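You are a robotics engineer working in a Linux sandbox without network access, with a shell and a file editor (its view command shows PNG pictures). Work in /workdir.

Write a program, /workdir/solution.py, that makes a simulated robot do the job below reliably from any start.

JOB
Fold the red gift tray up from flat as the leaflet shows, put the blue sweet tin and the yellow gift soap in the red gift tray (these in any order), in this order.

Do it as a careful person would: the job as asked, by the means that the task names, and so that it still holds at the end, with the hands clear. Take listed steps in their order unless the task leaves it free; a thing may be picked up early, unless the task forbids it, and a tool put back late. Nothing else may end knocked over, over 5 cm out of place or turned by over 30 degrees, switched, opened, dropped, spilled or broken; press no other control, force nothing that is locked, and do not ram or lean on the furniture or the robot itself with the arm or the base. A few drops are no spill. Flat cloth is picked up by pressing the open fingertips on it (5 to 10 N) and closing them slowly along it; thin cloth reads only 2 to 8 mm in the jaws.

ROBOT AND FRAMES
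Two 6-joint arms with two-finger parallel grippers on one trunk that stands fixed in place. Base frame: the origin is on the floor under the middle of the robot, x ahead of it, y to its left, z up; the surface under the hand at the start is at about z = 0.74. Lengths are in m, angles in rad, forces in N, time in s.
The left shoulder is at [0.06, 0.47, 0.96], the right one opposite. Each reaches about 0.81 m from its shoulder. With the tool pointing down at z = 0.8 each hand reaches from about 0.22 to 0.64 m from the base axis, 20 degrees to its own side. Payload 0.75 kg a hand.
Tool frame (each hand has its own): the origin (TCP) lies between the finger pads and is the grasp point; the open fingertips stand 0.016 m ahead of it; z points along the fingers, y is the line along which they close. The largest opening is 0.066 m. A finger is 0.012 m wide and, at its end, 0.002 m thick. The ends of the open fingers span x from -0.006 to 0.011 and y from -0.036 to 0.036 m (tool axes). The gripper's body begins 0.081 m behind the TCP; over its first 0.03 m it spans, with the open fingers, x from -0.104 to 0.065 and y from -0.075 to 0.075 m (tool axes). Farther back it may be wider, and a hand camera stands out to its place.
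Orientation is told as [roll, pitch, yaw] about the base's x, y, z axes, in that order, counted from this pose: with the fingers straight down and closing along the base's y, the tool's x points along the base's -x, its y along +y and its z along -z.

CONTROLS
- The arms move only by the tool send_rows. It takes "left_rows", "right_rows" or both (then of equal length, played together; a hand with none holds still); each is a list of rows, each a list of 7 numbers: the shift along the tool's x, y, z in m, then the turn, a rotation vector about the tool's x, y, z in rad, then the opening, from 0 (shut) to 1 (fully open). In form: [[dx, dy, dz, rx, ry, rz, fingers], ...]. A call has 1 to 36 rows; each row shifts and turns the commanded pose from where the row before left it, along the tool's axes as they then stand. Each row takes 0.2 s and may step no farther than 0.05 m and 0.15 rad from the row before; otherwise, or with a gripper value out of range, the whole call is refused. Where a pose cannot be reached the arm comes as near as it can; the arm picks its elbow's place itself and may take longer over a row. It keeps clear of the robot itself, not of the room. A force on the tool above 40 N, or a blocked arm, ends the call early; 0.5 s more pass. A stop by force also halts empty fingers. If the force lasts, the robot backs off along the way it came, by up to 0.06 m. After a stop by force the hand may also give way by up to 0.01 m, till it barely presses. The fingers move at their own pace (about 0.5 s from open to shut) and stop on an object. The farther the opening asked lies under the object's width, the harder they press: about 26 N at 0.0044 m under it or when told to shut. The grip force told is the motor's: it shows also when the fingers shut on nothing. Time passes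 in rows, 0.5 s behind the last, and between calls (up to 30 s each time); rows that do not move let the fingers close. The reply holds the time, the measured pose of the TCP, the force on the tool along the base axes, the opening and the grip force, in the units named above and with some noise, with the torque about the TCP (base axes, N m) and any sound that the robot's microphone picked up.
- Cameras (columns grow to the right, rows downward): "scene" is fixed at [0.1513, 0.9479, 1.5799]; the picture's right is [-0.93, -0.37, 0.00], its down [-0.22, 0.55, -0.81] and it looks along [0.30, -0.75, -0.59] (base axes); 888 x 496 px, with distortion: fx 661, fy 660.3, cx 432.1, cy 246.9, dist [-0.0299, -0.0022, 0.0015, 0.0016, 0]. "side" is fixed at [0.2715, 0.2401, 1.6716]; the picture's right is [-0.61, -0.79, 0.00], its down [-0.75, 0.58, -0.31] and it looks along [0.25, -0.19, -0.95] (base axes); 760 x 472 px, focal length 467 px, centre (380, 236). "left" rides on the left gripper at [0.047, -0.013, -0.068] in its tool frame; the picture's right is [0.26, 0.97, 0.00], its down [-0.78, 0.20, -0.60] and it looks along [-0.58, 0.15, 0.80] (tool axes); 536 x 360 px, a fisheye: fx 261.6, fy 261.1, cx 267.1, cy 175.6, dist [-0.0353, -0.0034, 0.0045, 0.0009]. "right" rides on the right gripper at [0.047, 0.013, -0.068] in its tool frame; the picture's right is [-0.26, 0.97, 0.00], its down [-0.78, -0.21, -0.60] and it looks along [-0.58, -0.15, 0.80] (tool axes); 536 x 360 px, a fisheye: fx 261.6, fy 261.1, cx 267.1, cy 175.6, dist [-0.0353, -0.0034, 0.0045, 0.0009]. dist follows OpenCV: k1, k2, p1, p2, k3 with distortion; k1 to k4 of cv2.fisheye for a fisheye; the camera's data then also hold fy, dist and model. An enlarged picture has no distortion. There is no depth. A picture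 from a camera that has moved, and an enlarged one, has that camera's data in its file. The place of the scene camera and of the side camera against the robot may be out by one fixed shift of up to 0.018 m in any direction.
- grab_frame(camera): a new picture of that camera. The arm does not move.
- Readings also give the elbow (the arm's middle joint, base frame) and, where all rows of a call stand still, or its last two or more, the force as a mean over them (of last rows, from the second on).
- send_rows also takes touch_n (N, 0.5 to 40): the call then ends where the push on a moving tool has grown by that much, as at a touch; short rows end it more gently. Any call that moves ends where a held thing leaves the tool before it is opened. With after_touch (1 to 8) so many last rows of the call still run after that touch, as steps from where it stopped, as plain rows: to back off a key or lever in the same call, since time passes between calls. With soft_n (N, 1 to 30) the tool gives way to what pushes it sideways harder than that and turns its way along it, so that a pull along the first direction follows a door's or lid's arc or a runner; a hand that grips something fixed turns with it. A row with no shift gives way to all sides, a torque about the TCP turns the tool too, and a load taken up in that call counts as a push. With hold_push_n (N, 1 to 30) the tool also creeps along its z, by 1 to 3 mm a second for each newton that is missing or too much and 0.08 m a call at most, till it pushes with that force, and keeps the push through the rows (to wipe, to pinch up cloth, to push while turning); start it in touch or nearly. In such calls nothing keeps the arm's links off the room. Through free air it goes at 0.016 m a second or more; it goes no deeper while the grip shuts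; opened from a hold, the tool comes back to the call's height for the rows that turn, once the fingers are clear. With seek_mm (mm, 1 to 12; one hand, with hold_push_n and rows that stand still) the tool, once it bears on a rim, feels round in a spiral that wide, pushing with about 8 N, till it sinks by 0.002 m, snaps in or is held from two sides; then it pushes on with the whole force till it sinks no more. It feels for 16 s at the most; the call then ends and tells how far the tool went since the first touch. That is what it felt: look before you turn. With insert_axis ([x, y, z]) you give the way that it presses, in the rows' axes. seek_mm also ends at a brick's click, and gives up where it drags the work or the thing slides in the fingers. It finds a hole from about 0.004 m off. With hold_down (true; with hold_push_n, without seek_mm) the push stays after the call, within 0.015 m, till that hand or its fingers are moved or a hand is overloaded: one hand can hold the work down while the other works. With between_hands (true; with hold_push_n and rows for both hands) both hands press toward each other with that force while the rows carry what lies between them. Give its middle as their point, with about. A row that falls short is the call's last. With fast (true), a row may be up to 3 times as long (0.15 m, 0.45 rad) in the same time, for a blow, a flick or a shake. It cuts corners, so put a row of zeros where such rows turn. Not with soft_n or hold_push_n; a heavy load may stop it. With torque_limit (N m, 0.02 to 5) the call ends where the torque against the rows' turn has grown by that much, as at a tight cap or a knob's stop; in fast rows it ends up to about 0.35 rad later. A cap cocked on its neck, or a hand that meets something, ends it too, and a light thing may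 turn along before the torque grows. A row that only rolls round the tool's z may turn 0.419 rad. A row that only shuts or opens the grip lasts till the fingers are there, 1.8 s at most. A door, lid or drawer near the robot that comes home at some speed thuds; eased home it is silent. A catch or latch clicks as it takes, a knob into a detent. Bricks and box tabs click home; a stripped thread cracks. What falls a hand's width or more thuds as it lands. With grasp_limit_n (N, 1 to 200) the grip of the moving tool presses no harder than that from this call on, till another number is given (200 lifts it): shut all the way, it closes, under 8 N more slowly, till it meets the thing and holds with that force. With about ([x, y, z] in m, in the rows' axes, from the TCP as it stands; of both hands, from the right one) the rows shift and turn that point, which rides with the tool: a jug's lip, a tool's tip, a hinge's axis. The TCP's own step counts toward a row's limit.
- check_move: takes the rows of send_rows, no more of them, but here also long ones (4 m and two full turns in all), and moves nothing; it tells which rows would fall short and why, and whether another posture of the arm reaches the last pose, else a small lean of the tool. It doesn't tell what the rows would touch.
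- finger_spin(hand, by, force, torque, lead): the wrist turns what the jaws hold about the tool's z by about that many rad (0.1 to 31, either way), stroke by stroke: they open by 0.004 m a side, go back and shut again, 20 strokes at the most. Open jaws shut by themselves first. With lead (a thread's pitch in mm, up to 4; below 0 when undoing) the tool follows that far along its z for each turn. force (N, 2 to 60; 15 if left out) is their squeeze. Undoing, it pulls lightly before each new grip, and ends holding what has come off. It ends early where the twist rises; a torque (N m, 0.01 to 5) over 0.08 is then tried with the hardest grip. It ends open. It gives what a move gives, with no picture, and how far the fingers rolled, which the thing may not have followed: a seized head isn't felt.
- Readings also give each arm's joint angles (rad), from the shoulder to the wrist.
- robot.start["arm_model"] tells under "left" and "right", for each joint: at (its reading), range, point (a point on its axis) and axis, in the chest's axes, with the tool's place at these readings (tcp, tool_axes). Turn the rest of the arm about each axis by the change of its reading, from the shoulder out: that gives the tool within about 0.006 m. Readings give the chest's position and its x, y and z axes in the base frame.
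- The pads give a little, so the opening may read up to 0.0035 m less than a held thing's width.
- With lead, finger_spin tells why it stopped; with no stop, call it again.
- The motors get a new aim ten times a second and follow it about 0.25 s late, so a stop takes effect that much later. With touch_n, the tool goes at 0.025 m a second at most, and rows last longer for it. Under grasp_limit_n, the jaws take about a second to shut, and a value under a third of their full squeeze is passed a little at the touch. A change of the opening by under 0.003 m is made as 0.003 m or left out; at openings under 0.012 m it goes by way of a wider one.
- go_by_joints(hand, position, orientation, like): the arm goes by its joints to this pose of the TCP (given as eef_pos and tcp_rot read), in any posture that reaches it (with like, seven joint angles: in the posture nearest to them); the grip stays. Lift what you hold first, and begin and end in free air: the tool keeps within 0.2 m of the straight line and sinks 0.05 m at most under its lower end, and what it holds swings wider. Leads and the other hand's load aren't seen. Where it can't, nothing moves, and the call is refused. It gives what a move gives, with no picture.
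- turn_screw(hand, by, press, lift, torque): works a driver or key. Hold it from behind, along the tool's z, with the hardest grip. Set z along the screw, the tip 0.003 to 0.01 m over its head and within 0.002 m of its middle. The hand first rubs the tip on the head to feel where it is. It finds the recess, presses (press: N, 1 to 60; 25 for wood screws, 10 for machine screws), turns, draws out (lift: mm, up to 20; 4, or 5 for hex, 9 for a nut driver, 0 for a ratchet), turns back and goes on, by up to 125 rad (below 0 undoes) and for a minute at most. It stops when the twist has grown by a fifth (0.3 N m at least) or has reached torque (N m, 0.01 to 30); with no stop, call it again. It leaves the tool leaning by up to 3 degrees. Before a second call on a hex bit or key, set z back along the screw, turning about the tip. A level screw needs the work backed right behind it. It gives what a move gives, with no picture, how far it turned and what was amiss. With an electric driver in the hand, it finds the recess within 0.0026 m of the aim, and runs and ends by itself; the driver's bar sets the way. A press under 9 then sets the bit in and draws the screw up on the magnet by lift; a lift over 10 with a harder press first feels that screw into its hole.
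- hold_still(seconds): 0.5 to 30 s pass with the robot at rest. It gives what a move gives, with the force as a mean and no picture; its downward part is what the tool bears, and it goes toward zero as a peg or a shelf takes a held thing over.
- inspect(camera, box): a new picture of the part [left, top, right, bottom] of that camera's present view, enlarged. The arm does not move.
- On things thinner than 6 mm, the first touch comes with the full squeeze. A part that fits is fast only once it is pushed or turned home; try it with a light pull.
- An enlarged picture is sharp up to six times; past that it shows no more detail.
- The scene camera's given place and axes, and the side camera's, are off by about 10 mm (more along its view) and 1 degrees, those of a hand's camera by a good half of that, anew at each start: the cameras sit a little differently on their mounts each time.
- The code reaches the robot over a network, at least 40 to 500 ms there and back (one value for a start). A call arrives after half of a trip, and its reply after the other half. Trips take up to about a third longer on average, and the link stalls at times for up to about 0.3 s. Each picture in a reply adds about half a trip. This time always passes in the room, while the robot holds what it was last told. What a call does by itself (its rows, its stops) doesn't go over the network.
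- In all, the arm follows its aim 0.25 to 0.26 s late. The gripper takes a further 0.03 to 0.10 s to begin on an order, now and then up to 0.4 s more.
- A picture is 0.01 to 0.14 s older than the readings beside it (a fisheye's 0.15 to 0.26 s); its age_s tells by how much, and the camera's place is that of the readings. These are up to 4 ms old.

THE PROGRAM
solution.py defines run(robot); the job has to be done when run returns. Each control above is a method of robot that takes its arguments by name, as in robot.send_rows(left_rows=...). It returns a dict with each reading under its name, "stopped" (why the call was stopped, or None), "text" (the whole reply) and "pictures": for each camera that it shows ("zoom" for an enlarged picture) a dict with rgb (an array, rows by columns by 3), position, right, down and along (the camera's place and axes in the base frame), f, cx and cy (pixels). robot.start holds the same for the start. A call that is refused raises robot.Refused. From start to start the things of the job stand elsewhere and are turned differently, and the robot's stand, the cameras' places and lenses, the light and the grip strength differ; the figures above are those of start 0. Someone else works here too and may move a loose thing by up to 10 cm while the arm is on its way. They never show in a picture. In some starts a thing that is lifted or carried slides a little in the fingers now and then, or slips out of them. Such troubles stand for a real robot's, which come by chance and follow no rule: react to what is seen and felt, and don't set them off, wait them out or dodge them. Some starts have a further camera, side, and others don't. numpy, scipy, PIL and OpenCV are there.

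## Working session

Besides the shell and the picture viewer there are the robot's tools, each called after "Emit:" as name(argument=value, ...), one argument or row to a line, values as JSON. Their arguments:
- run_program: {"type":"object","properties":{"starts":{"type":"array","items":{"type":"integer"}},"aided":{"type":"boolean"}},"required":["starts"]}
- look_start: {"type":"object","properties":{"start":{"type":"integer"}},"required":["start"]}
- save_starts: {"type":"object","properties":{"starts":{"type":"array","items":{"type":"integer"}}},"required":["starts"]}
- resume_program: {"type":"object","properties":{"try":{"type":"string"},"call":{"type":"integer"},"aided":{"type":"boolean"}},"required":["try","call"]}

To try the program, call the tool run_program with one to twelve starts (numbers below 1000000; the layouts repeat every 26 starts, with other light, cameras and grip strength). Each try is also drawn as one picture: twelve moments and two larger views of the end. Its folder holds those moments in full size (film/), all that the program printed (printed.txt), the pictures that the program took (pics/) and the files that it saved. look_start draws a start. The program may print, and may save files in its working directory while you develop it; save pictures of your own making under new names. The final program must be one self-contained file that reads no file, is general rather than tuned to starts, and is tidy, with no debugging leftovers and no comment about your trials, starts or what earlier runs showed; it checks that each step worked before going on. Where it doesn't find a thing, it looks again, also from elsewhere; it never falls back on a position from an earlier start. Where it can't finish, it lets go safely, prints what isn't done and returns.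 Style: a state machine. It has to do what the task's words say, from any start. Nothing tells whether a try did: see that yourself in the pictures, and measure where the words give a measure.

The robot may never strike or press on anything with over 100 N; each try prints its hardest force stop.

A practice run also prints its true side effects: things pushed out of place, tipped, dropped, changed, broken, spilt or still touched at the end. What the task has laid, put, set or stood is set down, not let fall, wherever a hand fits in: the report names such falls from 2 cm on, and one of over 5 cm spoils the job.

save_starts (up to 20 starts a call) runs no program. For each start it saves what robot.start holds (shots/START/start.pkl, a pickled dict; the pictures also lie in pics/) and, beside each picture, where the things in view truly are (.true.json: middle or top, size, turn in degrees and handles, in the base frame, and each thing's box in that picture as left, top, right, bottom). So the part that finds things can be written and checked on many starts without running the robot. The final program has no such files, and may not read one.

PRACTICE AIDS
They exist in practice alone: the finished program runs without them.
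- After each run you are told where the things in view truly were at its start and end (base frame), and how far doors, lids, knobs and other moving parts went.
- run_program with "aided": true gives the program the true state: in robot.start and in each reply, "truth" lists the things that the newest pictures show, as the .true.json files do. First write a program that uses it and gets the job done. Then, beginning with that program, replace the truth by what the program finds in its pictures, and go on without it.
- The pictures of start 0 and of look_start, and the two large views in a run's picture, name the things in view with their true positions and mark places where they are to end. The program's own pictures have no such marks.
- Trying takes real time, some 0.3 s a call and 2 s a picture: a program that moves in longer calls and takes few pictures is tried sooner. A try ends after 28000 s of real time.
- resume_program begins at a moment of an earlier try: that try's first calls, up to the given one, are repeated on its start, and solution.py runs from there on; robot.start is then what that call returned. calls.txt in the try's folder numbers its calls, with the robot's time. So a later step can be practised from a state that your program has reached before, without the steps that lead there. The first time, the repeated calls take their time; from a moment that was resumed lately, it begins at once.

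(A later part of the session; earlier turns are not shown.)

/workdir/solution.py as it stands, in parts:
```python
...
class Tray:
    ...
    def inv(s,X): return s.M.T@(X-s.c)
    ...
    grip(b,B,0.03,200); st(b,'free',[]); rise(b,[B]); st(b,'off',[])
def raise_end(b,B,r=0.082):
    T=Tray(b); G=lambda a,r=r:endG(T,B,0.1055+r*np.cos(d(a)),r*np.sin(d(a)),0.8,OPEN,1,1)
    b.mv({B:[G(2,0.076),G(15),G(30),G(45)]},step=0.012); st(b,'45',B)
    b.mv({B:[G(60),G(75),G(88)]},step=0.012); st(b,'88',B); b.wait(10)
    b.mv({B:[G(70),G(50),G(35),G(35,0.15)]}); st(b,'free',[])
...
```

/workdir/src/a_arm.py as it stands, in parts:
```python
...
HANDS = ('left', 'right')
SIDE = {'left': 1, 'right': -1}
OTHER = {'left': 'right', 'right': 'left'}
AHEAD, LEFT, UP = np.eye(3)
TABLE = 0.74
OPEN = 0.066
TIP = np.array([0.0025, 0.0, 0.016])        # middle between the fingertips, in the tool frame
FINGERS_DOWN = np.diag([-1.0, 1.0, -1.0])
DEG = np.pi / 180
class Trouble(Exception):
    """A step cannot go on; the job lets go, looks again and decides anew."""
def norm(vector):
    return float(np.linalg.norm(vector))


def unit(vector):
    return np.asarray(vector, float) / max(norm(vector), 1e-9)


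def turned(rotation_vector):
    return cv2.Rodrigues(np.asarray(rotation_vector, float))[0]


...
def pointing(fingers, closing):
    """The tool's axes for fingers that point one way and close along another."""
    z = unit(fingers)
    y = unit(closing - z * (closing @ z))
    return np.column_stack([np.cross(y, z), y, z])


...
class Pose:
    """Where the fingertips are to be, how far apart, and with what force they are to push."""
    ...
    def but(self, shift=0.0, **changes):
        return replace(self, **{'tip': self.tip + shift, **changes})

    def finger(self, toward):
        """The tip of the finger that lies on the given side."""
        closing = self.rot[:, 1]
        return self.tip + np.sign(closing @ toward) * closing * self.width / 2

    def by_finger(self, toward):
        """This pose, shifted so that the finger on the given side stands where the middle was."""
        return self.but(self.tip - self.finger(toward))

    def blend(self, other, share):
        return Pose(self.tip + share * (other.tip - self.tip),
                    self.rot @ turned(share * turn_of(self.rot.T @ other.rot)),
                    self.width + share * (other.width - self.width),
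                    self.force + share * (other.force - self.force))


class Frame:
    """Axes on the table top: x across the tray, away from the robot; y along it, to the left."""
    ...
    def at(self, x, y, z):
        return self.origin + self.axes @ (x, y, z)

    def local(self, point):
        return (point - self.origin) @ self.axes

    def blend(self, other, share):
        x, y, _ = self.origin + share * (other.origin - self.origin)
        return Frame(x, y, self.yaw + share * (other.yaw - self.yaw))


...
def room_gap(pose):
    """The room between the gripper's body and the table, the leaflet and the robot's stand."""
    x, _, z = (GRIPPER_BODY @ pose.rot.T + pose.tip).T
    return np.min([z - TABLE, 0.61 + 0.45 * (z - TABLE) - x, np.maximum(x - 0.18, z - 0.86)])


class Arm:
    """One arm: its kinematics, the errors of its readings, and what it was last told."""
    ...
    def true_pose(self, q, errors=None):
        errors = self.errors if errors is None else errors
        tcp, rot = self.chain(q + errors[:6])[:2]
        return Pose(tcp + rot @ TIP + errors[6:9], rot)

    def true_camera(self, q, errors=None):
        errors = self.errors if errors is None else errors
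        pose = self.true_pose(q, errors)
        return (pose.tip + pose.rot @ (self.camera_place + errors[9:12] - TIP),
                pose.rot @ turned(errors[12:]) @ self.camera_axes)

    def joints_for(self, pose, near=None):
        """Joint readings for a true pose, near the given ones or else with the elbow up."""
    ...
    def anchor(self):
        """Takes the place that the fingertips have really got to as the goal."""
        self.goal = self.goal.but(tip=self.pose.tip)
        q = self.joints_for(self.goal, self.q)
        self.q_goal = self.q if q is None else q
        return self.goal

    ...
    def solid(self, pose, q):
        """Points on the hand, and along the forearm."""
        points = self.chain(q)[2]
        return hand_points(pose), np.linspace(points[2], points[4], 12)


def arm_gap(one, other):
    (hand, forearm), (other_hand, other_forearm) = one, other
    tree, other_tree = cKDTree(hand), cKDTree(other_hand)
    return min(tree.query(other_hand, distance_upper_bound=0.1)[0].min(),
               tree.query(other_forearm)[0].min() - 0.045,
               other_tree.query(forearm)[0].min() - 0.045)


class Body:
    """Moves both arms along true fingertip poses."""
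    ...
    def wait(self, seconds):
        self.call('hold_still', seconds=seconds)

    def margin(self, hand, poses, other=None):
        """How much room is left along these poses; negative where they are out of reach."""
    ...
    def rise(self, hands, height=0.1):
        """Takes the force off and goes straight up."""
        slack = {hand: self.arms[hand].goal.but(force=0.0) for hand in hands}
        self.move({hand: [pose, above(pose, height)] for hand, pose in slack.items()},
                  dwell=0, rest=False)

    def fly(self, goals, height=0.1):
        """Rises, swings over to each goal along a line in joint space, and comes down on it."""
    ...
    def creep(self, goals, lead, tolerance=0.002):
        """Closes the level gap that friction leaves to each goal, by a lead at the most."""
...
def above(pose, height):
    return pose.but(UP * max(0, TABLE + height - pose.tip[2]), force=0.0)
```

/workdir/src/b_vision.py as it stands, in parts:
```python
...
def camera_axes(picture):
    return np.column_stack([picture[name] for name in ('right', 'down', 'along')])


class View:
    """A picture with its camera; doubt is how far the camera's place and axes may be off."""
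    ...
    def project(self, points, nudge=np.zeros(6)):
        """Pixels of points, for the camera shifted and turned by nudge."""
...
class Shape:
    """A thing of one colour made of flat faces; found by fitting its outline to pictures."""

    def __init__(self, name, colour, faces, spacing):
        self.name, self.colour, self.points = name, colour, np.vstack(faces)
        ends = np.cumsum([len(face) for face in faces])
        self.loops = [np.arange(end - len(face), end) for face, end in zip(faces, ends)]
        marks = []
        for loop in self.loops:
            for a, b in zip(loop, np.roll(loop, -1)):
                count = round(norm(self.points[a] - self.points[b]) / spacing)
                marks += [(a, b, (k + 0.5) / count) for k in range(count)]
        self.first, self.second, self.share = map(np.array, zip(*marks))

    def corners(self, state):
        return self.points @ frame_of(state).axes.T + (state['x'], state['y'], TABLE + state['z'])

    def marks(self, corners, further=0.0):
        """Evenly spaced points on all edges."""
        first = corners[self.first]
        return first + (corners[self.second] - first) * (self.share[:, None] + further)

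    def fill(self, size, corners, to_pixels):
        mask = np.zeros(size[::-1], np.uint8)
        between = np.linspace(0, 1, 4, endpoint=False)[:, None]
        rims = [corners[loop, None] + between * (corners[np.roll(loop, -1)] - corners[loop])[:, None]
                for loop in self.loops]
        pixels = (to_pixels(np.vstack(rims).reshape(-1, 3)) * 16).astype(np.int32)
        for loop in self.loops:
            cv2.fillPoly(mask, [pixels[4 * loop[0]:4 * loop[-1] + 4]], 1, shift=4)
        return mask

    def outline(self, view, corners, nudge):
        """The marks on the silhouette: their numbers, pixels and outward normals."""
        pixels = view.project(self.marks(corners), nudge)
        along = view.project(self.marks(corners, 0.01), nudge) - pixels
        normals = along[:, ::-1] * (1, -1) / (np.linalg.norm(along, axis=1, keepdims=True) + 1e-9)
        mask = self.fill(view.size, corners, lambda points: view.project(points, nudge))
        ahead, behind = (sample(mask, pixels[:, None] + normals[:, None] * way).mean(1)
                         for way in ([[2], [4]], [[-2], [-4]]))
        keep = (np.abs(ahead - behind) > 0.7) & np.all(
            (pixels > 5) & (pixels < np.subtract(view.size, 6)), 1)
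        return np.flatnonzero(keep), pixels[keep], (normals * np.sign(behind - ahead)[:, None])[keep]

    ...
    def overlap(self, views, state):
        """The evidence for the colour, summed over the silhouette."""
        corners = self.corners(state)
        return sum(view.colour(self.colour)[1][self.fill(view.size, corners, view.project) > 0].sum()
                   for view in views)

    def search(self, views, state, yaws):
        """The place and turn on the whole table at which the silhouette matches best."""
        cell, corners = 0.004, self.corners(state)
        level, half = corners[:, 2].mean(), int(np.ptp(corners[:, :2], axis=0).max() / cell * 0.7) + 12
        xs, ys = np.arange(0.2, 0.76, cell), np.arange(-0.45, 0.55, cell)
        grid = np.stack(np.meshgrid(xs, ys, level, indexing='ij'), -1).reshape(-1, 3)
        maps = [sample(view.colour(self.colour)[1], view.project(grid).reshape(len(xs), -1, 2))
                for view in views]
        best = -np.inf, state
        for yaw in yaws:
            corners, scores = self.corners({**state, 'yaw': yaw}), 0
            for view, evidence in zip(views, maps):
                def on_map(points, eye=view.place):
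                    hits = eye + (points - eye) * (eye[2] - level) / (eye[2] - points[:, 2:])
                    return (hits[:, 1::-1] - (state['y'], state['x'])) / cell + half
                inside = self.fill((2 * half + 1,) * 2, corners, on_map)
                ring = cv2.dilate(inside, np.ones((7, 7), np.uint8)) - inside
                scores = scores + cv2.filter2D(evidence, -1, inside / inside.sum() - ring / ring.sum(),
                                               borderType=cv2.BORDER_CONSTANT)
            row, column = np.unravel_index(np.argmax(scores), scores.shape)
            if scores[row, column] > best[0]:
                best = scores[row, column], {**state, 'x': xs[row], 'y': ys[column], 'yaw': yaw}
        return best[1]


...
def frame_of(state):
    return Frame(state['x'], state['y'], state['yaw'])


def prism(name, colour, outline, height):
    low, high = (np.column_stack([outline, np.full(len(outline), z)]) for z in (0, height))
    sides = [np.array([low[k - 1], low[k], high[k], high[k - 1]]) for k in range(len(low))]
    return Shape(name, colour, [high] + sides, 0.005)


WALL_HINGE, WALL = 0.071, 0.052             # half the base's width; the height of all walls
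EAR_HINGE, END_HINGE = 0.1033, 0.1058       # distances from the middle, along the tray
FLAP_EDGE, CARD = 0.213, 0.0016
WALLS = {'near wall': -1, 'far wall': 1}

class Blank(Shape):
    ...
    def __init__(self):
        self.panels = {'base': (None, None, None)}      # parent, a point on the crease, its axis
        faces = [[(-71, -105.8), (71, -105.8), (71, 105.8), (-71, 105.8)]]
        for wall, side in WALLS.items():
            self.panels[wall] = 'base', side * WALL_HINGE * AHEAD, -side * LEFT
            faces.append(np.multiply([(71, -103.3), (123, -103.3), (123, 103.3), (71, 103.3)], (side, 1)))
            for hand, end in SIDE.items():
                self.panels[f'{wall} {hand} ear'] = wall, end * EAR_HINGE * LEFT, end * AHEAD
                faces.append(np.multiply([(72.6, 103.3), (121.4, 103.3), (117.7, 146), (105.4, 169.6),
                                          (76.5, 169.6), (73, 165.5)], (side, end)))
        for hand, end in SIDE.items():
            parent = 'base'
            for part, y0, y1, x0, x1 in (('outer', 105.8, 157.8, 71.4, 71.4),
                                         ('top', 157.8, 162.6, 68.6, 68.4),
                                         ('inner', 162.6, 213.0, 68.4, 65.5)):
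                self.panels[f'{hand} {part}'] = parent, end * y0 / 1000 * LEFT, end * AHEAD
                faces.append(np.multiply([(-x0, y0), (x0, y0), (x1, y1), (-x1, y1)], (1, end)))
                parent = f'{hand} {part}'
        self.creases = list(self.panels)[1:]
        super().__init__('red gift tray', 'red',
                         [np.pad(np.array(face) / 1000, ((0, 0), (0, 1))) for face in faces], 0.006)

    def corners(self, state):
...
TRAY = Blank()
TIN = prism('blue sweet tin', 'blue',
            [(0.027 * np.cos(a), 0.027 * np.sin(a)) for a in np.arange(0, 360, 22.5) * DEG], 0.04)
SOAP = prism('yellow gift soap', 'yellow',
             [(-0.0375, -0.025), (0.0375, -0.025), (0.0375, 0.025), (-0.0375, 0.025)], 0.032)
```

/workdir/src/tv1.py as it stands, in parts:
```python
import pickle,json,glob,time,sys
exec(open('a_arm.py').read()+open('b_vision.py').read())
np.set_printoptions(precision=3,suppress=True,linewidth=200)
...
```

View /workdir/pics/a.png

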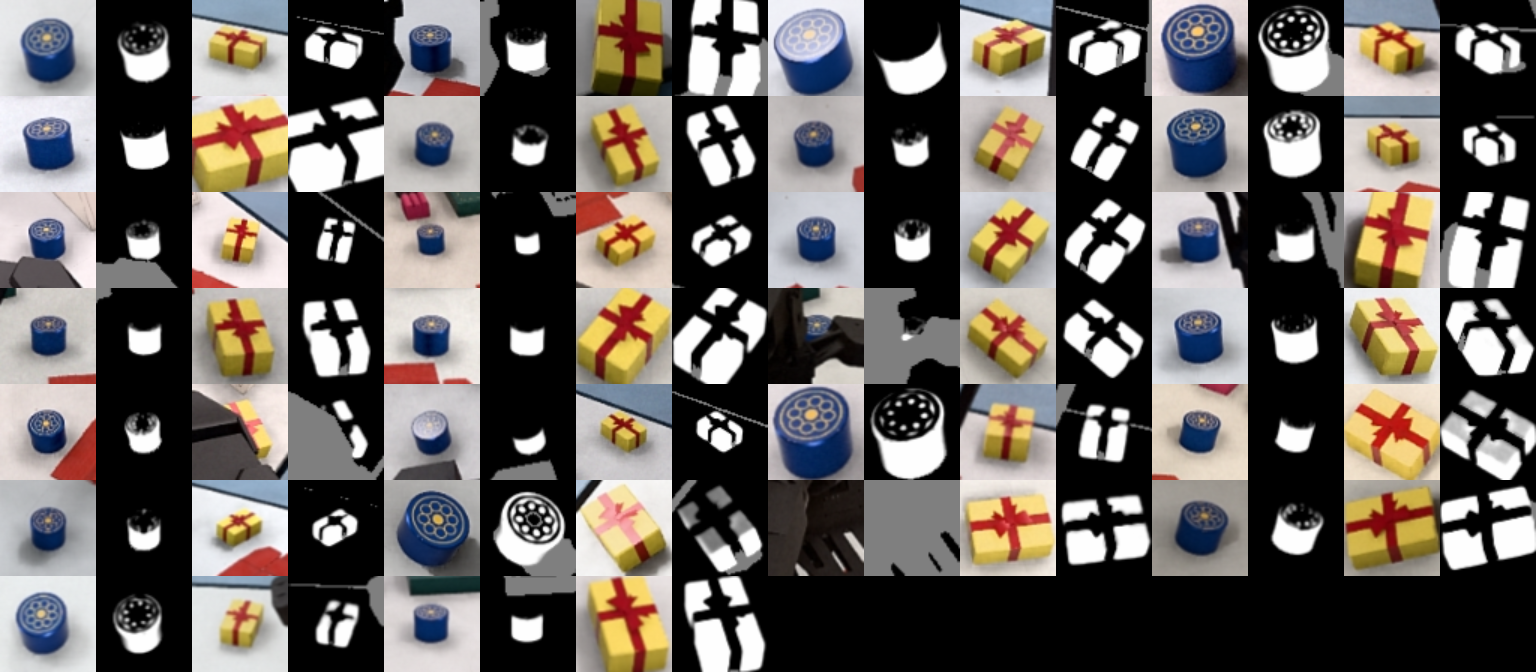

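```bash
cd /workdir/src && python - <<'E'
s=open('b_vision.py').read()
s=s.replace('''    """A thing of one colour made of flat faces; found by fitting its outline to pictures."""

    def __init__(self, name, colour, faces, spacing):
        self.name, self.colour, self.points = name, colour, np.vstack(faces)
''','''    """A thing of one colour made of flat faces; found by fitting its outline to pictures.

    With a lid, the first face has no dependable colour and is left out of account.
    """

    def __init__(self, name, colour, faces, spacing, lid=False):
        self.name, self.colour, self.lid, self.points = name, colour, lid, np.vstack(faces)
''')
s=s.replace('''                marks += [(a, b, (k + 0.5) / count) for k in range(count)]
''','''                if not (lid and np.all(self.points[[a, b], 2] == self.points[0, 2])):
                    marks += [(a, b, (k + 0.5) / count) for k in range(count)]
''')
s=s.replace('''        for loop in self.loops:
            cv2.fillPoly(mask, [pixels[4 * loop[0]:4 * loop[-1] + 4]], 1, shift=4)
        return mask
''','''        for loop in self.loops[::-1]:
            cv2.fillPoly(mask, [pixels[4 * loop[0]:4 * loop[-1] + 4]],
                         2 if self.lid and loop[0] == 0 else 1, shift=4)
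        return mask
''')
s=s.replace('''    def fill(self, size, corners, to_pixels):
''','''    def fill(self, size, corners, to_pixels):
        """The silhouette: 1 on the coloured faces, 2 on a lid."""
''')
s=s.replace("mask = self.fill(view.size, corners, lambda points: view.project(points, nudge))","mask = self.fill(view.size, corners, lambda points: view.project(points, nudge)) > 0")
s=s.replace("view.project) > 0].sum()","view.project) == 1].sum()")
s=s.replace('''                inside = self.fill((2 * half + 1,) * 2, corners, on_map)
                ring = cv2.dilate(inside, np.ones((7, 7), np.uint8)) - inside
                scores = scores + cv2.filter2D(evidence, -1, inside / inside.sum() - ring / ring.sum(),
                                               borderType=cv2.BORDER_CONSTANT)
''','''                mask = self.fill((2 * half + 1,) * 2, corners, on_map)
                inside, ring = mask == 1, cv2.dilate(mask, np.ones((7, 7), np.uint8)) * (mask == 0) > 0
                pattern = inside / (inside.sum() + 10) - ring / (ring.sum() + 10)
                scores = scores + cv2.filter2D(evidence, -1, pattern, borderType=cv2.BORDER_CONSTANT)
''')
s=s.replace("def prism(name, colour, outline, height):","def prism(name, colour, outline, height, lid=False):").replace("[high] + sides, 0.005)","[high] + sides, 0.005, lid)")
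s=s.replace("for a in np.arange(0, 360, 22.5) * DEG], 0.04)","for a in np.arange(0, 360, 22.5) * DEG],\n            0.04, lid=True)")
s+='''class Eyes:
    """Takes pictures, and tells from them where the things are."""

    def __init__(self, body):
        self.body = body
        self.scene_nudge = np.zeros(6)
        self.calibrated = False

    def view(self, camera):
        picture = self.body.call('grab_frame', camera=camera)['pictures'][camera]
        axes = camera_axes(picture)
        if camera == 'scene':
            return View(picture, picture['position'] + self.scene_nudge[:3],
                        turned(self.scene_nudge[3:]) @ axes,
                        (0.003, 0.003) if self.calibrated else (0.015, 0.02))
        arm = self.body.arms[camera]
        return View(picture, *arm.true_camera(arm.q),
                    (0.0012, 0.004) if self.calibrated else (0.02, 0.07))

    @staticmethod
    def find_gift(shape, views, last=None):
        """The gift's state, or None: near where it last was, or else anywhere on the table."""
        yaws = [0.0] if shape is TIN else np.arange(0, 180, 15) * DEG
        doubts = {'x': 0.02, 'y': 0.02, 'yaw': 1e-3 if shape is TIN else 0.3}
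        guess = shape.search(views, last or {'x': 0.45, 'y': 0.0, 'z': 0.0, 'yaw': 0.0}, yaws)
        for start in [shape.search(views, guess, yaws)] + [last] * bool(last):
            fit = shape.fit(views, start, doubts)
            if fit.good >= 25 and fit.share >= 0.4:
                return fit.state
        return None

    @staticmethod
    def find_tray(views, expected):
        """The tray's place and crease angles, or None."""
        doubts = {'x': 0.02, 'y': 0.02, 'yaw': 0.15, **dict.fromkeys(TRAY.creases, 0.08)}

        def settle(state):
            for _ in range(2):
                state = TRAY.fit(views, state, doubts).state
                for choices in CREASE_CHOICES:
                    trials = [state] + [{**state, **choice} for choice in choices]
                    scores = [TRAY.overlap(views, trial) - 0.6 * sum(
                        abs(trial[k] - state[k]) for k in choices[0]) / DEG for trial in trials]
                    state = trials[int(np.argmax(scores))]
            return TRAY.fit(views, state, doubts)

        fits = [settle(expected)]
        if fits[0].share < 0.9 or fits[0].good < 150:
            fits.append(settle(TRAY.search(views, expected, np.arange(-85, 90, 5) * DEG)))
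        best = max(fits, key=lambda fit: TRAY.overlap(views, fit.state))
        return best if best.share >= 0.7 and best.good >= 60 else None


CREASE_CHOICES = (
    [[{wall: a * DEG} for a in range(0, 121, 10)] for wall in WALLS]
    + [[{f'{wall} {hand} ear': a * DEG} for a in range(0, 121, 15)] for wall in WALLS for hand in HANDS]
    + [[{f'{hand} outer': a * DEG, f'{hand} top': curl / 2 * DEG, f'{hand} inner': curl / 2 * DEG}
        for a in range(0, 91, 15) for curl in (0, 45, 90, 135, 180)] for hand in HANDS])


'''
open('b_vision.py','w').write(s)
E
python tv2.py | awk '{printf "%s: %s %s %s %s; ", $1,$5,$6,$8,$9} END {print ""}'
cat > c_steps.py <<'E'
# ------------------------------------------------------------------------------- poses on the tray

GRASP = 0.026                               # how far from its crease a wall is gripped
HOLD_ANGLE = 83 * DEG
NEAR_WALL_PLACE = Frame(0.445, 0.02, 0)     # leaves room for a hand between blank and robot
FAR_WALL_PLACE = Frame(0.385, -0.04, -25 * DEG)     # the far wall faces the right arm
WORK_X = 0.39


def polar(angle):
    return np.array([np.cos(angle), np.sin(angle)])


def across_wall(tray, hand, side, lean, tilt=0.0):
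    """Fingers that close across a long wall, leaning outward and tilted toward their shoulder."""
    rot = pointing(-SIDE[hand] * np.sin(tilt) * tray.along - np.cos(tilt) * UP,
                   -SIDE[hand] * tray.across)
    return turned(np.cross(UP, side * tray.across) * lean) @ rot


def on_wall(tray, hand, side, y, angle, tilt=0.0, down=0.0):
    """Shut on a long wall that stands at the angle."""
    out, up = GRASP * polar(angle)
    return Pose(tray.at(side * (WALL_HINGE + out), y, CARD / 2 + up),
                across_wall(tray, hand, side, np.pi / 2 - angle, tilt), 0.0, -down * UP)


def on_ear(tray, hand, side, wall_angle, angle, flip):
    """Shut on the ear at this hand's end of a long wall, from above."""
    up = side * tray.across * np.cos(wall_angle) + UP * np.sin(wall_angle)
    inward = -side * tray.across * np.sin(wall_angle) + UP * np.cos(wall_angle)
    rot = turned(np.cross(SIDE[hand] * tray.along, inward) * angle)
    hinge = tray.at(side * WALL_HINGE, SIDE[hand] * EAR_HINGE, CARD / 2)
    return Pose(hinge + 0.028 * up + 0.036 * rot @ (SIDE[hand] * tray.along),
                pointing(-up, flip * rot @ inward))


def at_end(tray, hand, point, lean, width, inner=False, down=0.0):
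    """Across this hand's end wall, with one finger at (distance from the middle, height)."""
    out = SIDE[hand] * tray.along
    return Pose(tray.at(0, SIDE[hand] * point[0], point[1]),
                pointing(-out * np.sin(lean) - UP * np.cos(lean), tray.along),
                width, -down * UP).by_finger(-out if inner else out)


def leaning_home(arm, point, lean, closing=None):
    """Fingers on a point, leaning toward their own shoulder."""
    away = unit((point - arm.shoulder) * (1, 1, 0))
    closing = SIDE[arm.hand] * -away if closing is None else closing
    return Pose(point, turned(np.cross(away, UP) * lean) @ pointing(-UP, closing))


def lookout(hand, x=0.30, y=0.25, z=0.93):
    """Out of the way, with the camera on the middle of the table."""
    tip = np.array([x, SIDE[hand] * y, z])
    sight = (np.array([0.42, 0, 0]) - tip) * (1, 1, 0)
    return Pose(tip, turned(UP * -SIDE[hand] * 0.25) @ pointing(-UP, np.cross(UP, sight)), OPEN)


def holds_card(arm):
    return 0.0006 < arm.width < 0.004


# ------------------------------------------------------------------------------------- the job

class Job:
    """The state machine. Each state is a method that returns the next state, or that and its arguments."""

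    TRIES = {'calibrate': 4, 'survey': 150, 'drag_blank': 14, 'raise_near_wall': 10}

    def __init__(self, robot):
        self.body = Body(robot)
        self.arms = self.body.arms
        self.eyes = Eyes(self.body)
        self.tray = {'x': 0.45, 'y': 0.0, 'z': 0.0, 'yaw': 0.0, **dict.fromkeys(TRAY.creases, 0.0)}
        self.gifts = {TIN.name: None, SOAP.name: None}
        self.holder = None      # the hand on the near wall, and its place along the wall
        self.carrier = None     # the hand that has a gift
        self.tries = Counter()
        self.state = ('calibrate',)

    def run(self):
        while self.state[0] != 'done':
            self.tries[self.state] += 1
            if self.tries[self.state] > self.TRIES.get(self.state[0], 6):
                return self.give_up()
            self.step()
        print('The tray is folded, and the tin and the soap are in it.')

    def step(self):
        try:
            self.state = getattr(self, self.state[0])(*self.state[1:]) or ('survey',)
        except Trouble as trouble:
            print(f'{" ".join(self.state)}: {trouble}')
            self.let_go_safely()
            self.state = ('survey',) if self.eyes.calibrated else ('calibrate',)

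    def give_up(self):
        self.let_go_safely()
        print(f'Gave up at "{" ".join(self.state)}". Not done:',
              ', '.join(' '.join(step) for step in self.open_steps()) or 'the last check')

    # ---- hands

    def park(self, hands=HANDS, **where):
        goals = {hand: lookout(hand, **where) for hand in hands}
        goals = {hand: goal for hand, goal in goals.items()
                 if norm(goal.tip - self.arms[hand].goal.tip) > 1e-6}
        if goals:
            self.body.fly(goals, 0.11)

    def let_go(self, hand, width=0.035):
        arm = self.arms[hand]
        self.body.move({hand: arm.goal.but(force=0.0)}, dwell=0)
        self.body.grip(hand, width)
        self.body.rise([hand])
        if self.holder and self.holder[0] == hand:
            self.holder = None

    def let_go_safely(self):
        """Sets down what the hands hold, opens them and draws them back the way they point."""
        def set_down(hand, arm):
            floor = 0.012 if hand == self.carrier else GRASP
            if hand == self.carrier or holds_card(arm):
                self.body.move({hand: arm.goal.but(UP * min(0, TABLE + floor - arm.goal.tip[2]))},
                               step=0.008, touch_n=12)

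        def draw_back(hand, arm):
            back = arm.goal.rot[:, 2] * -0.05 * (arm.goal.tip[2] < TABLE + 0.08)
            self.body.grip(hand, min(OPEN, max(arm.width + 0.015, 0.03)))
            self.body.move({hand: arm.goal.but(back * (0.5, 0.5, 1))}, step=0.015)

        for action in (lambda hand, arm: self.body.move({hand: arm.anchor().but(force=0.0)}),
                       set_down, draw_back, lambda hand, arm: self.body.rise([hand], 0.13),
                       lambda hand, arm: self.park([hand])):
            for hand, arm in sorted(self.arms.items(), key=lambda item: -item[1].pose.tip[2]):
                try:
                    action(hand, arm)
                except Trouble as trouble:
                    print(f'letting go with the {hand} hand: {trouble}')
        self.holder = self.carrier = None

    def best(self, hand, choices):
        """Of several lists of poses, the one with the most room around it."""
        margins = [self.body.margin(hand, poses) for poses in choices]
        if max(margins) < 0:
            raise Trouble(f'the {hand} hand has no room for this step')
        return int(np.argmax(margins))

    # ---- looking

    def look(self):
        """Measures the tray and the gifts; where the tray is not found, again from elsewhere."""
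        for where in ({}, {'x': 0.40, 'y': 0.30, 'z': 1.0}, {'x': 0.30, 'y': 0.18, 'z': 1.04}):
            free = [hand for hand in HANDS if not self.holder or hand != self.holder[0]]
            self.park(free, **where)
            views = [self.eyes.view(camera) for camera in ['scene'] + free]
            fit = self.eyes.find_tray(views, self.tray)
            if fit:
                self.tray = fit.state
                for gift in (TIN, SOAP):
                    last = self.gifts[gift.name]
                    self.gifts[gift.name] = self.eyes.find_gift(gift, views, last) or last
                return frame_of(self.tray)
            if self.holder:
                self.let_go(self.holder[0])
        raise Trouble('the tray is not to be seen')

    def sighting_poses(self, hand, count=9):
        """Poses that show the blank to the hand's camera and tell the most about the arm's errors."""
        arm, middle = self.arms[hand], frame_of(self.tray).origin
        random, choices = np.random.default_rng(self.tries[self.state]), []
        for _ in range(6000):
            tip = random.uniform((0.3, -0.05, 0.81), (0.5, 0.25, 0.92)) * (1, SIDE[hand], 1)
            rot = turned([*random.uniform(-0.6, 0.6, 2), 0]) @ turned(UP * random.uniform(-3.2, 3.2))
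            pose = Pose(tip, rot @ FINGERS_DOWN, OPEN)
            sight = unit(middle - tip - pose.rot @ (arm.camera_place - TIP))
            if (sight @ pose.rot @ arm.camera_axes[:, 2] > 0.92 and room_gap(pose) > 0.07
                    and self.body.margin(hand, [pose]) >= 0.025):
                q = arm.joints_for(pose)
                slopes = np.stack([camera_change(arm.true_camera(q), arm.true_camera(q, arm.errors + e))
                                   for e in np.diag(ARM_DOUBT) * 1e-3], 1) * 1e3 / CAMERA_NOISE[:, None]
                choices.append((q[5], pose, slopes.T @ slopes))
                if len(choices) == 70:
                    break
        certainty, chosen = np.eye(len(ARM_DOUBT)), []
        while choices and len(chosen) < count:
            gains = [np.linalg.slogdet(certainty + choice[2])[1] for choice in choices]
            chosen.append(choices.pop(int(np.argmax(gains))))
            certainty = certainty + chosen[-1][2]
        return [pose for _, pose, _ in sorted(chosen, key=lambda choice: choice[0])]

    def calibrate(self):
        """Learns the errors of the arms and the cameras, with the flat blank as the gauge."""
        self.park(**({'x': 0.33, 'y': 0.36, 'z': 0.95} if self.tries[self.state] % 2 else {'z': 1.0}))
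        views = [self.eyes.view(camera) for camera in ('scene', *HANDS)]
        rough = [TRAY.search([view], self.tray, np.arange(-85, 90, 3) * DEG) for view in views]
        fits = [TRAY.fit([view], state, {'x': 0.02, 'y': 0.02, 'yaw': 0.05})
                for view, state in zip(views, rough)]
        found = [fit.state for fit in fits if fit.good >= 50 and fit.share > 0.8]
        if not found:
            raise Trouble('the blank is not to be seen')
        self.tray, sightings = found[0], []
        for hand in HANDS:
            for pose in self.sighting_poses(hand) + [lookout(hand)]:
                self.body.fly({hand: pose}, 0.12)
                view = self.eyes.view(hand)
                fit = TRAY.fit([view], self.tray, {}, search=54)
                if fit.good >= 40 and fit.share > 0.8:
                    sightings.append((hand, self.arms[hand].q, view, fit))
        if min(sum(s[0] == hand for s in sightings) for hand in HANDS) < 7:
            raise Trouble('the blank was seen too seldom')
        errors, self.tray, misfit = fit_arms(self.arms, sightings, self.tray)
        if misfit > 2.5:
            raise Trouble('the sightings of the blank do not agree')
        for hand, arm in self.arms.items():
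            arm.errors = errors[hand]
            arm.goal = arm.true_pose(arm.q_goal).but(width=arm.goal.width)
        self.eyes.scene_nudge = TRAY.fit(views[:1], self.tray, {}, search=36).nudges[0]
        self.eyes.calibrated = True

    # ---- deciding

    def open_steps(self):
        """What is still to do, in the leaflet's order."""
        tray, steps = self.tray, []
        for wall, step in (('near wall', 'raise_near_wall'), ('far wall', 'raise_far_wall')):
            if tray[wall] < 62 * DEG:
                steps.append((step,))
        for hand, wall in product(('right', 'left'), WALLS):
            if tray[f'{wall} {hand} ear'] < 62 * DEG and not self.end_is_locked(hand):
                steps.append(('fold_ear', hand, wall))
        for hand in HANDS:
            if tray[f'{hand} outer'] < 22 * DEG:
                steps.append(('raise_end', hand))
            if not self.end_is_locked(hand):
                steps.append(('roll_end', hand))
        return steps + [('put_in', name) for name, gift in self.gifts.items() if not self.in_tray(gift)]

    def end_is_locked(self, hand):
        """Only the tabs in their slots keep an end wall upright and its inner wall down."""
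        return (self.tray[f'{hand} outer'] > 80 * DEG
                and self.tray[f'{hand} top'] + self.tray[f'{hand} inner'] > 120 * DEG)

    def in_tray(self, gift):
        return bool(gift) and np.all(
            np.abs(frame_of(self.tray).local(frame_of(gift).origin)[:2]) < (0.052, 0.082))

    def survey(self):
        tray = self.look()
        steps = self.open_steps()
        if not steps:
            return ('done',)
        if steps[0][0] != 'put_in':
            for name, gift in self.gifts.items():
                if gift and in_the_way(gift):
                    return 'set_aside', name
        if steps[0] == ('raise_near_wall',) and self.tray['near wall'] < 55 * DEG and np.any(
                np.abs([*NEAR_WALL_PLACE.local(tray.origin)[:2], tray.yaw]) > (0.014, 0.035, 0.12)):
            return ('drag_blank',)
        return steps[0]

    # ---- the long walls

    def drag_blank(self):
        """Two fingertips press on the blank and slide it to where the near wall is raised."""
        start, end, press = frame_of(self.tray), NEAR_WALL_PLACE, 6
        paths = {}
        for hand, arm in self.arms.items():
            choices = [[leaning_home(arm, start.blend(end, share).at(x, SIDE[hand] * y, CARD), lean)
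                        for share in np.linspace(0, 1, 5)]
                       for y, x, lean in product((0.18, 0.14, 0.10, 0.06), (0, -0.05, 0.05), (0.3, 0.55))]
            choices = [poses for poses in choices if poses[0].tip[0] > 0.32
                       and self.body.margin(hand, poses, lookout(OTHER[hand], y=0.4)) > 0.008]
            if not choices:
                raise Trouble(f'the {hand} hand cannot reach the blank')
            paths[hand] = choices[0]
        self.body.fly({hand: path[0].but(UP * 0.02) for hand, path in paths.items()})
        self.body.move({hand: path[0].but(force=-press * UP) for hand, path in paths.items()}, step=0.005)
        for hand, path in paths.items():
            offset = self.arms[hand].anchor().tip - path[0].tip
            pull = 0.4 * press * unit(path[-1].tip - path[0].tip)
            paths[hand] = [pose.but(offset, force=pull - press * UP) for pose in path]
        self.body.move(paths, step=0.012, unstick=False)
        self.body.creep({hand: path[-1] for hand, path in paths.items()}, 0.025, 0.004)
        for arm in self.arms.values():
            arm.anchor()
        self.body.rise(HANDS)
        self.tray.update(x=end.origin[0], y=end.origin[1], yaw=end.yaw)

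    def pinch_up_edge(self, tray, y):
        """The right hand pins the base with one finger and tips the wall's edge up with the other."""
        body, arm, out = self.body, self.arms['right'], -tray.across

        def pose(point, lean, force, finger=out):
            return Pose(point, across_wall(tray, 'right', -1, lean), OPEN, force).by_finger(finger)

        lean, edge = 0.12, tray.at(-WALL_HINGE - WALL, y, 0)
        body.move({'right': pose(edge + 0.012 * out, lean, -6 * UP)}, step=0.005)
        edge[2] = arm.pose.finger(out)[2]
        pushed = pose(edge - 0.005 * out, lean, -5 * UP - 3 * out)
        body.move({'right': pushed}, step=0.003)
        body.creep({'right': pushed}, 0.012)
        foot, load = arm.pose.finger(out), -21 * UP - 5 * out
        arm.anchor()
        body.move({'right': pose(foot, lean, load)})
        while lean > -0.1 and (lean > 0.1 or np.cross(out, UP) @ arm.torque > 0.1):
            lean -= 0.02
            body.move({'right': pose(foot, lean, load)}, turn=0.01, dwell=0, rest=False)
        pivot = arm.goal.finger(-out)
        body.move({'right': pose(foot, lean + 0.03, load)}, turn=0.01, dwell=0, rest=False)
        arm.goal = arm.goal.but(width=0.05)
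        body.move({'right': arm.goal}, dwell=3, rest=False, unstick=False, grasp_limit_n=3)
        body.move({'right': pose(pivot, lean - 0.09, load, -out).but(width=0.05)},
                  turn=0.01, dwell=0, rest=False)
        return Frame(*(tray.origin + out * ((arm.pose.finger(out) - edge) @ out))[:2], tray.yaw)

    def raise_near_wall(self):
        body, tray, angle = self.body, frame_of(self.tray), max(self.tray['near wall'], 0)
        out, y, lean = -tray.across, 0.045, min(np.pi / 4, np.pi / 2 - angle)

        def hook(reach, at_angle, force=0.0):
            far, up = reach * polar(max(at_angle, angle - 0.1))
            return Pose(tray.at(-WALL_HINGE - far, y, up), across_wall(tray, 'left', -1, lean),
                        0.026, force).by_finger(out)

        if self.holder:
            self.let_go(self.holder[0])
            self.park()
        if angle < 8 * DEG:
            hover = Pose(tray.at(-WALL_HINGE - WALL - 0.012, -y, 0.02),
                         across_wall(tray, 'right', -1, 0.12), OPEN).by_finger(out)
            body.fly({'right': hover, 'left': hook(WALL + 0.008, 0).but(UP * 0.015)}, 0.08)
            tray = self.pinch_up_edge(tray, -y)
            body.move({'left': hook(WALL + 0.006, 0, -3 * UP)}, step=0.005)
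            under = hook(WALL - 0.008, 0, -2 * UP - 2 * out)
            under = under.but(UP * (self.arms['left'].pose.tip - under.tip)[2])
            body.move({'left': under}, step=0.003)
            body.creep({'left': under}, 0.005, 0.004)
            body.grip('right', OPEN)
        else:
            pin = Pose(tray.at(-0.03, -0.06, CARD), across_wall(tray, 'right', -1, 0, 0.3))
            body.fly({'right': pin.but(UP * 0.02), 'left': hook(WALL + 0.015, 0.05)}, 0.09)
            body.move({'right': pin.but(force=-12 * UP)}, step=0.005)
        clamp = on_wall(tray, 'left', -1, y, np.pi / 2 - lean)
        body.move({'left': [hook(0.043, 15 * DEG), hook(0.037, 27 * DEG), hook(GRASP, 41 * DEG),
                            clamp.but(width=0.005)]}, step=0.005)
        body.grip('left', 0)
        self.arms['right'].anchor()
        body.rise(['right'], 0.08)
        if not holds_card(self.arms['left']):
            raise Trouble('the near wall is not in the fingers')
        self.park(['right'])
        self.crease_wall('left', 'near wall', y, [(tray, np.pi / 2 - lean)], Frame(WORK_X, 0.03, 0))

    def crease_wall(self, hand, wall, y, steps, place):
        """Stands the gripped wall up and holds it well past upright, since card springs back."""
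        def pose(tray, angle, down=4):
            return on_wall(tray, hand, WALLS[wall], y, angle, down=down)

        tray, angle = steps[-1]
        self.body.move({hand: [pose(tray, a) for a in np.linspace(angle, np.pi / 2, 4)]
                        + [pose(place, np.pi / 2, 2)]
                        + [pose(place, a * DEG) for a in (102, 115, 128)]})
        self.body.wait(14)
        self.body.move({hand: [pose(place, a * DEG, 2) for a in (112, 96, 80)]})
        self.let_go(hand)
        self.tray.update({'x': place.origin[0], 'y': place.origin[1], 'yaw': place.yaw, wall: 76 * DEG})

    def hold(self, hand, place):
        """Grips the near wall on the hand's side, slides the tray to the place, and looks again."""
        body, y = self.body, SIDE[hand] * 0.055
        if self.holder and self.holder[0] != hand:
            self.let_go(self.holder[0])
            self.look()
        tray = frame_of(self.tray)
        if not self.holder:
            y = SIDE[hand] * (0.035 if self.tray[f'{hand} outer'] > 22 * DEG
                              and not self.end_is_locked(hand) else 0.055)
            self.holder = hand, y
            body.fly({hand: self.holding(tray, down=0).but(width=0.04)}, 0.09)
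            body.grip(hand, 0)
        if not holds_card(self.arms[hand]):
            raise Trouble('the near wall is not in the fingers')
        if norm(place.origin - tray.origin) < 0.015 and abs(place.yaw - tray.yaw) < 0.07:
            place = tray
        body.move({hand: [self.holding(tray.blend(place, share), down=1) for share in (0, 0.5, 1)]
                   + [self.holding(place)]}, step=0.012, turn=0.06)
        if place is tray:
            return tray
        self.tray.update(x=place.origin[0], y=place.origin[1], yaw=place.yaw)
        tray = self.look()
        if not self.holder:
            raise Trouble('the tray had to be let go')
        return tray

    def holding(self, tray, angle=HOLD_ANGLE, down=6):
        hand, y = self.holder
        return on_wall(tray, hand, -1, y, angle, 0.3, down)

    def raise_far_wall(self):
        """The left hand tips the tray back; the right one reaches under the far wall and grips it."""
        body, tray = self.body, self.hold('left', FAR_WALL_PLACE)
        y, angle = -0.055, max(self.tray['far wall'], 0)
        flat, lean = angle < 25 * DEG, min(0.6, np.pi / 2 - angle)

        def hook(reach, tipped, sunk=0.0):
            far, up = 2 * WALL_HINGE * polar(tipped * flat) + reach * polar(tipped * flat + angle)
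            return Pose(tray.at(far - WALL_HINGE, y, max(up - sunk, 0.008)),
                        across_wall(tray, 'right', 1, lean), 0.045).by_finger(tray.across)

        def clamped(tipped):
            raised = np.subtract(polar(tipped * flat), (1, 0)) * 2 * WALL_HINGE
            return on_wall(tray, 'right', 1, y, np.pi / 2 - lean).but(tray.axes @ (raised[0], 0, raised[1]))

        body.fly({'right': hook(WALL + 0.022, 0, 0.006)}, 0.09)
        if flat:
            body.move({'left': self.holding(tray, self.tray['near wall'] - 16 * DEG, 1)}, turn=0.06)
        body.move({'right': [hook(0.042, 0, 0.004), hook(0.041, 12 * DEG), hook(0.038, 24 * DEG),
                             hook(GRASP, 28 * DEG), clamped(23 * DEG).but(width=0.005)]}, step=0.008)
        body.grip('right', 0)
        if not holds_card(self.arms['right']):
            raise Trouble('the far wall is not in the fingers')
        body.move({'right': [clamped(12 * DEG), clamped(0)], 'left': [self.holding(tray)] * 2}, step=0.01)
        self.let_go('left')
        self.park(['left'])
        self.crease_wall('right', 'far wall', y, [(tray, np.pi / 2 - lean)], Frame(WORK_X, -0.04, -0.2))

    # ---- the ears and the ends

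    def fold_ear(self, hand, wall):
        body, ear = self.body, f'{wall} {hand} ear'
        tray = self.hold(OTHER[hand], Frame(WORK_X, SIDE[hand] * 0.04, 0))
        stands = HOLD_ANGLE if wall == 'near wall' else np.clip(self.tray[wall] + 0.07, 1.3, 1.55)
        sweeps = [[on_ear(tray, hand, WALLS[wall], stands, angle, flip)
                   for angle in np.linspace(self.tray[ear], 150 * DEG, 9)] for flip in (1, -1)]
        choice = self.best(hand, sweeps)
        body.fly({hand: sweeps[choice][0].but(width=0.04)}, 0.09)
        body.grip(hand, 0)
        if not holds_card(self.arms[hand]):
            raise Trouble('the ear is not in the fingers')
        body.move({hand: sweeps[choice]}, turn=0.14)
        body.wait(12)
        body.move({hand: [on_ear(tray, hand, WALLS[wall], stands, angle * DEG, (1, -1)[choice])
                          for angle in (130, 110, 88)]}, turn=0.14)
        self.let_go(hand, 0.028)
        self.tray[ear] = 86 * DEG

    def raise_end(self, hand):
        """With the tray lifted, one finger goes under the end flap and stands it up."""
        body, holder = self.body, OTHER[hand]
        tray = self.hold(holder, Frame(WORK_X, SIDE[hand] * 0.02, 0))

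        def under(angle, reach=0.082):
            return at_end(tray, hand, (END_HINGE, 0) + reach * polar(angle * DEG), 0.8, OPEN)

        body.fly({hand: at_end(tray, hand, (FLAP_EDGE + 0.025, 0.012), 0.8, OPEN)}, 0.09)
        body.move({holder: self.holding(tray, self.tray['near wall'] - 0.08, 0).but(UP * 0.042)}, step=0.01)
        body.move({hand: under(8)}, step=0.01)
        body.move({holder: self.holding(tray, 88 * DEG, 14)}, step=0.01)
        body.move({hand: [under(angle) for angle in (15, 30, 45, 60, 75, 88)]}, step=0.012)
        body.wait(10)
        body.move({hand: [under(70), under(50), under(35), under(35, 0.15)]})
        self.tray[f'{hand} outer'] = 45 * DEG

    def roll_end(self, hand):
        """One finger backs the end wall; the other rolls the inner wall over and seats its tabs."""
        body, holder = self.body, OTHER[hand]
        tray = self.hold(holder, Frame(WORK_X, SIDE[hand] * 0.02, 0))
        outer = self.tray[f'{hand} outer']
        inner = outer + self.tray[f'{hand} top'] + self.tray[f'{hand} inner']

        def rolling(outer, inner, off=0.0):
            rim = (END_HINGE, 0) + 0.054 * polar(outer)
            roller = (rim + np.interp(inner / DEG, (170, 250), (0.04, 0.034)) * polar(inner)
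                      + (0.003 + off) * polar(inner - np.pi / 2))
            span = roller - (rim - 0.032 * polar(outer) + 0.001 * polar(outer - np.pi / 2))
            return at_end(tray, hand, roller, min(np.arctan2(span[1], -span[0]), 58 * DEG),
                          min(norm(span), OPEN), inner=True)

        def astride(height, lean, width, down=0):
            return at_end(tray, hand, (END_HINGE + 0.001, height), lean, width, down=down)

        body.move({holder: self.holding(tray, 88 * DEG, 14)})
        body.fly({hand: rolling(outer, inner, 0.035)}, 0.09)
        stages = [(70, 85)] + [(90, angle) for angle in (115, 140, 165, 190, 210, 230)]
        body.move({hand: [rolling(outer, inner)] + [rolling(a * DEG, b * DEG) for a, b in stages
                                                    if b * DEG > inner + 0.1]}, step=0.006, turn=0.05)
        body.move({hand: [astride(0.018, 0, 0.028), astride(0.006, 0, 0.028),
                          astride(0.013, -0.1, 0.028)]}, step=0.004)
        for width in (0.018, 0.012):
            body.move({hand: astride(0.013, -0.1, width)}, step=0.002)
        body.move({hand: astride(0.013, -0.1, 0.007).but(width=0)}, step=0.002, grasp_limit_n=3)
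        body.wait(2)
        body.move({hand: astride(0.009, -0.1, 0.007, 16).but(width=0)}, step=0.002)
        body.wait(3)
        self.let_go(hand, 0.03)
        self.tray.update({f'{hand} {part}': 90 * DEG for part in ('outer', 'top', 'inner')})

    # ---- the gifts

    def grasping(self, hand, gift, place, closing):
        """The open hand around a gift, leaning no more than its reach asks for."""
        arm, point = self.arms[hand], place + UP * 0.012
        far = norm((point - arm.shoulder)[:2])
        lean = np.clip(max((far - 0.53) * 5, (point[0] - 0.56) * 5), 0, 0.55)
        choices = [leaning_home(arm, point, lean, way * closing).but(width=OPEN) for way in (1, -1)]
        choices.sort(key=lambda pose: pose.rot[:, 0] @ (point - arm.shoulder))
        return choices[self.best(hand, [[above(pose, 0.1), pose.but(tip=point * (0, 1, 1) + AHEAD * min(point[0], 0.5))]
                                        for pose in choices])]

    def pick_up(self, gift):
        """Finds the gift, looks at it from close by until it stays put, and grips it."""
        body, name = self.body, gift.name
        if self.holder:
            self.let_go(self.holder[0])
            self.park()
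        for hand, x in product(HANDS, (0.3, 0.45)):
            if not self.gifts[name]:
                body.fly({hand: Pose(np.array([x, SIDE[hand] * 0.3, 1.0]), FINGERS_DOWN, OPEN)})
                self.gifts[name] = self.eyes.find_gift(gift, [self.eyes.view(c) for c in ('scene', hand)])
                self.park([hand])
        if not self.gifts[name]:
            raise Trouble(f'the {name} is not to be seen')
        hand = 'left' if self.gifts[name]['y'] > 0 else 'right'

        def grasp():
            place = frame_of(self.gifts[name])
            closing = place.along if gift is SOAP else np.cross(UP, place.origin - self.arms[hand].shoulder)
            return self.grasping(hand, gift, place.origin, closing)

        pose = grasp()
        body.fly({hand: pose.but(UP * 0.09 + 0.06 * pose.rot[:, 0] * (1, 1, 0))})
        views = [self.eyes.view(camera) for camera in (hand, 'scene')]
        self.gifts[name] = self.eyes.find_gift(gift, views, self.gifts[name])
        if not self.gifts[name]:
            raise Trouble(f'the {name} is no longer where it was')
        pose = grasp()
        body.fly({hand: pose.but(UP * 0.055)}, 0.067)
        now = self.eyes.find_gift(gift, [self.eyes.view(c) for c in (hand, 'scene')], self.gifts[name])
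        if now and norm(frame_of(now).origin - frame_of(self.gifts[name]).origin) > 0.01:
            self.gifts[name] = now
            raise Trouble(f'the {name} has moved')
        body.move({hand: pose}, step=0.01)
        body.grip(hand, 0.035, 12)
        body.wait(0.5)
        if not 0.044 < self.arms[hand].width < 0.06:
            raise Trouble(f'the {name} is not in the fingers')
        self.carrier = hand
        self.arms[hand].anchor()
        return hand

    def carry(self, hand, gift, place, closing, height):
        """Takes the held gift to the place, as low as may be, and sets it down there."""
        body, arm = self.body, self.arms[hand]
        goal = self.grasping(hand, gift, place, closing).but(width=arm.goal.width)
        self.gifts[gift.name] = None
        body.fly({hand: above(goal, height)}, height)
        if body.lost_hold or arm.width < 0.042:
            self.carrier = None
            raise Trouble(f'the {gift.name} slipped out')
        body.move({hand: goal.but(force=-3 * UP)}, step=0.008)
        arm.anchor()
        self.let_go(hand, OPEN)
        self.carrier = None

    def set_aside(self, name):
        gift = TIN if name == TIN.name else SOAP
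        hand, edges = self.pick_up(gift), TRAY.marks(TRAY.corners(self.tray))
        others = [frame_of(state).origin for key, state in self.gifts.items() if state and key != name]
        spots = [np.array([x, SIDE[hand] * y, TABLE])
                 for x, y in ((0.52, 0.335), (0.56, 0.335), (0.50, 0.34), (0.60, 0.335), (0.47, 0.33))]
        spot = max(spots, key=lambda spot: min(0.05, cKDTree(edges).query(spot)[0],
                                               *[norm(spot - other) - 0.05 for other in others]))
        self.carry(hand, gift, spot, LEFT, 0.03 if self.tray['near wall'] < 0.2 else 0.08)

    def put_in(self, name):
        gift = TIN if name == TIN.name else SOAP
        if self.holder:
            self.let_go(self.holder[0])
            self.look()
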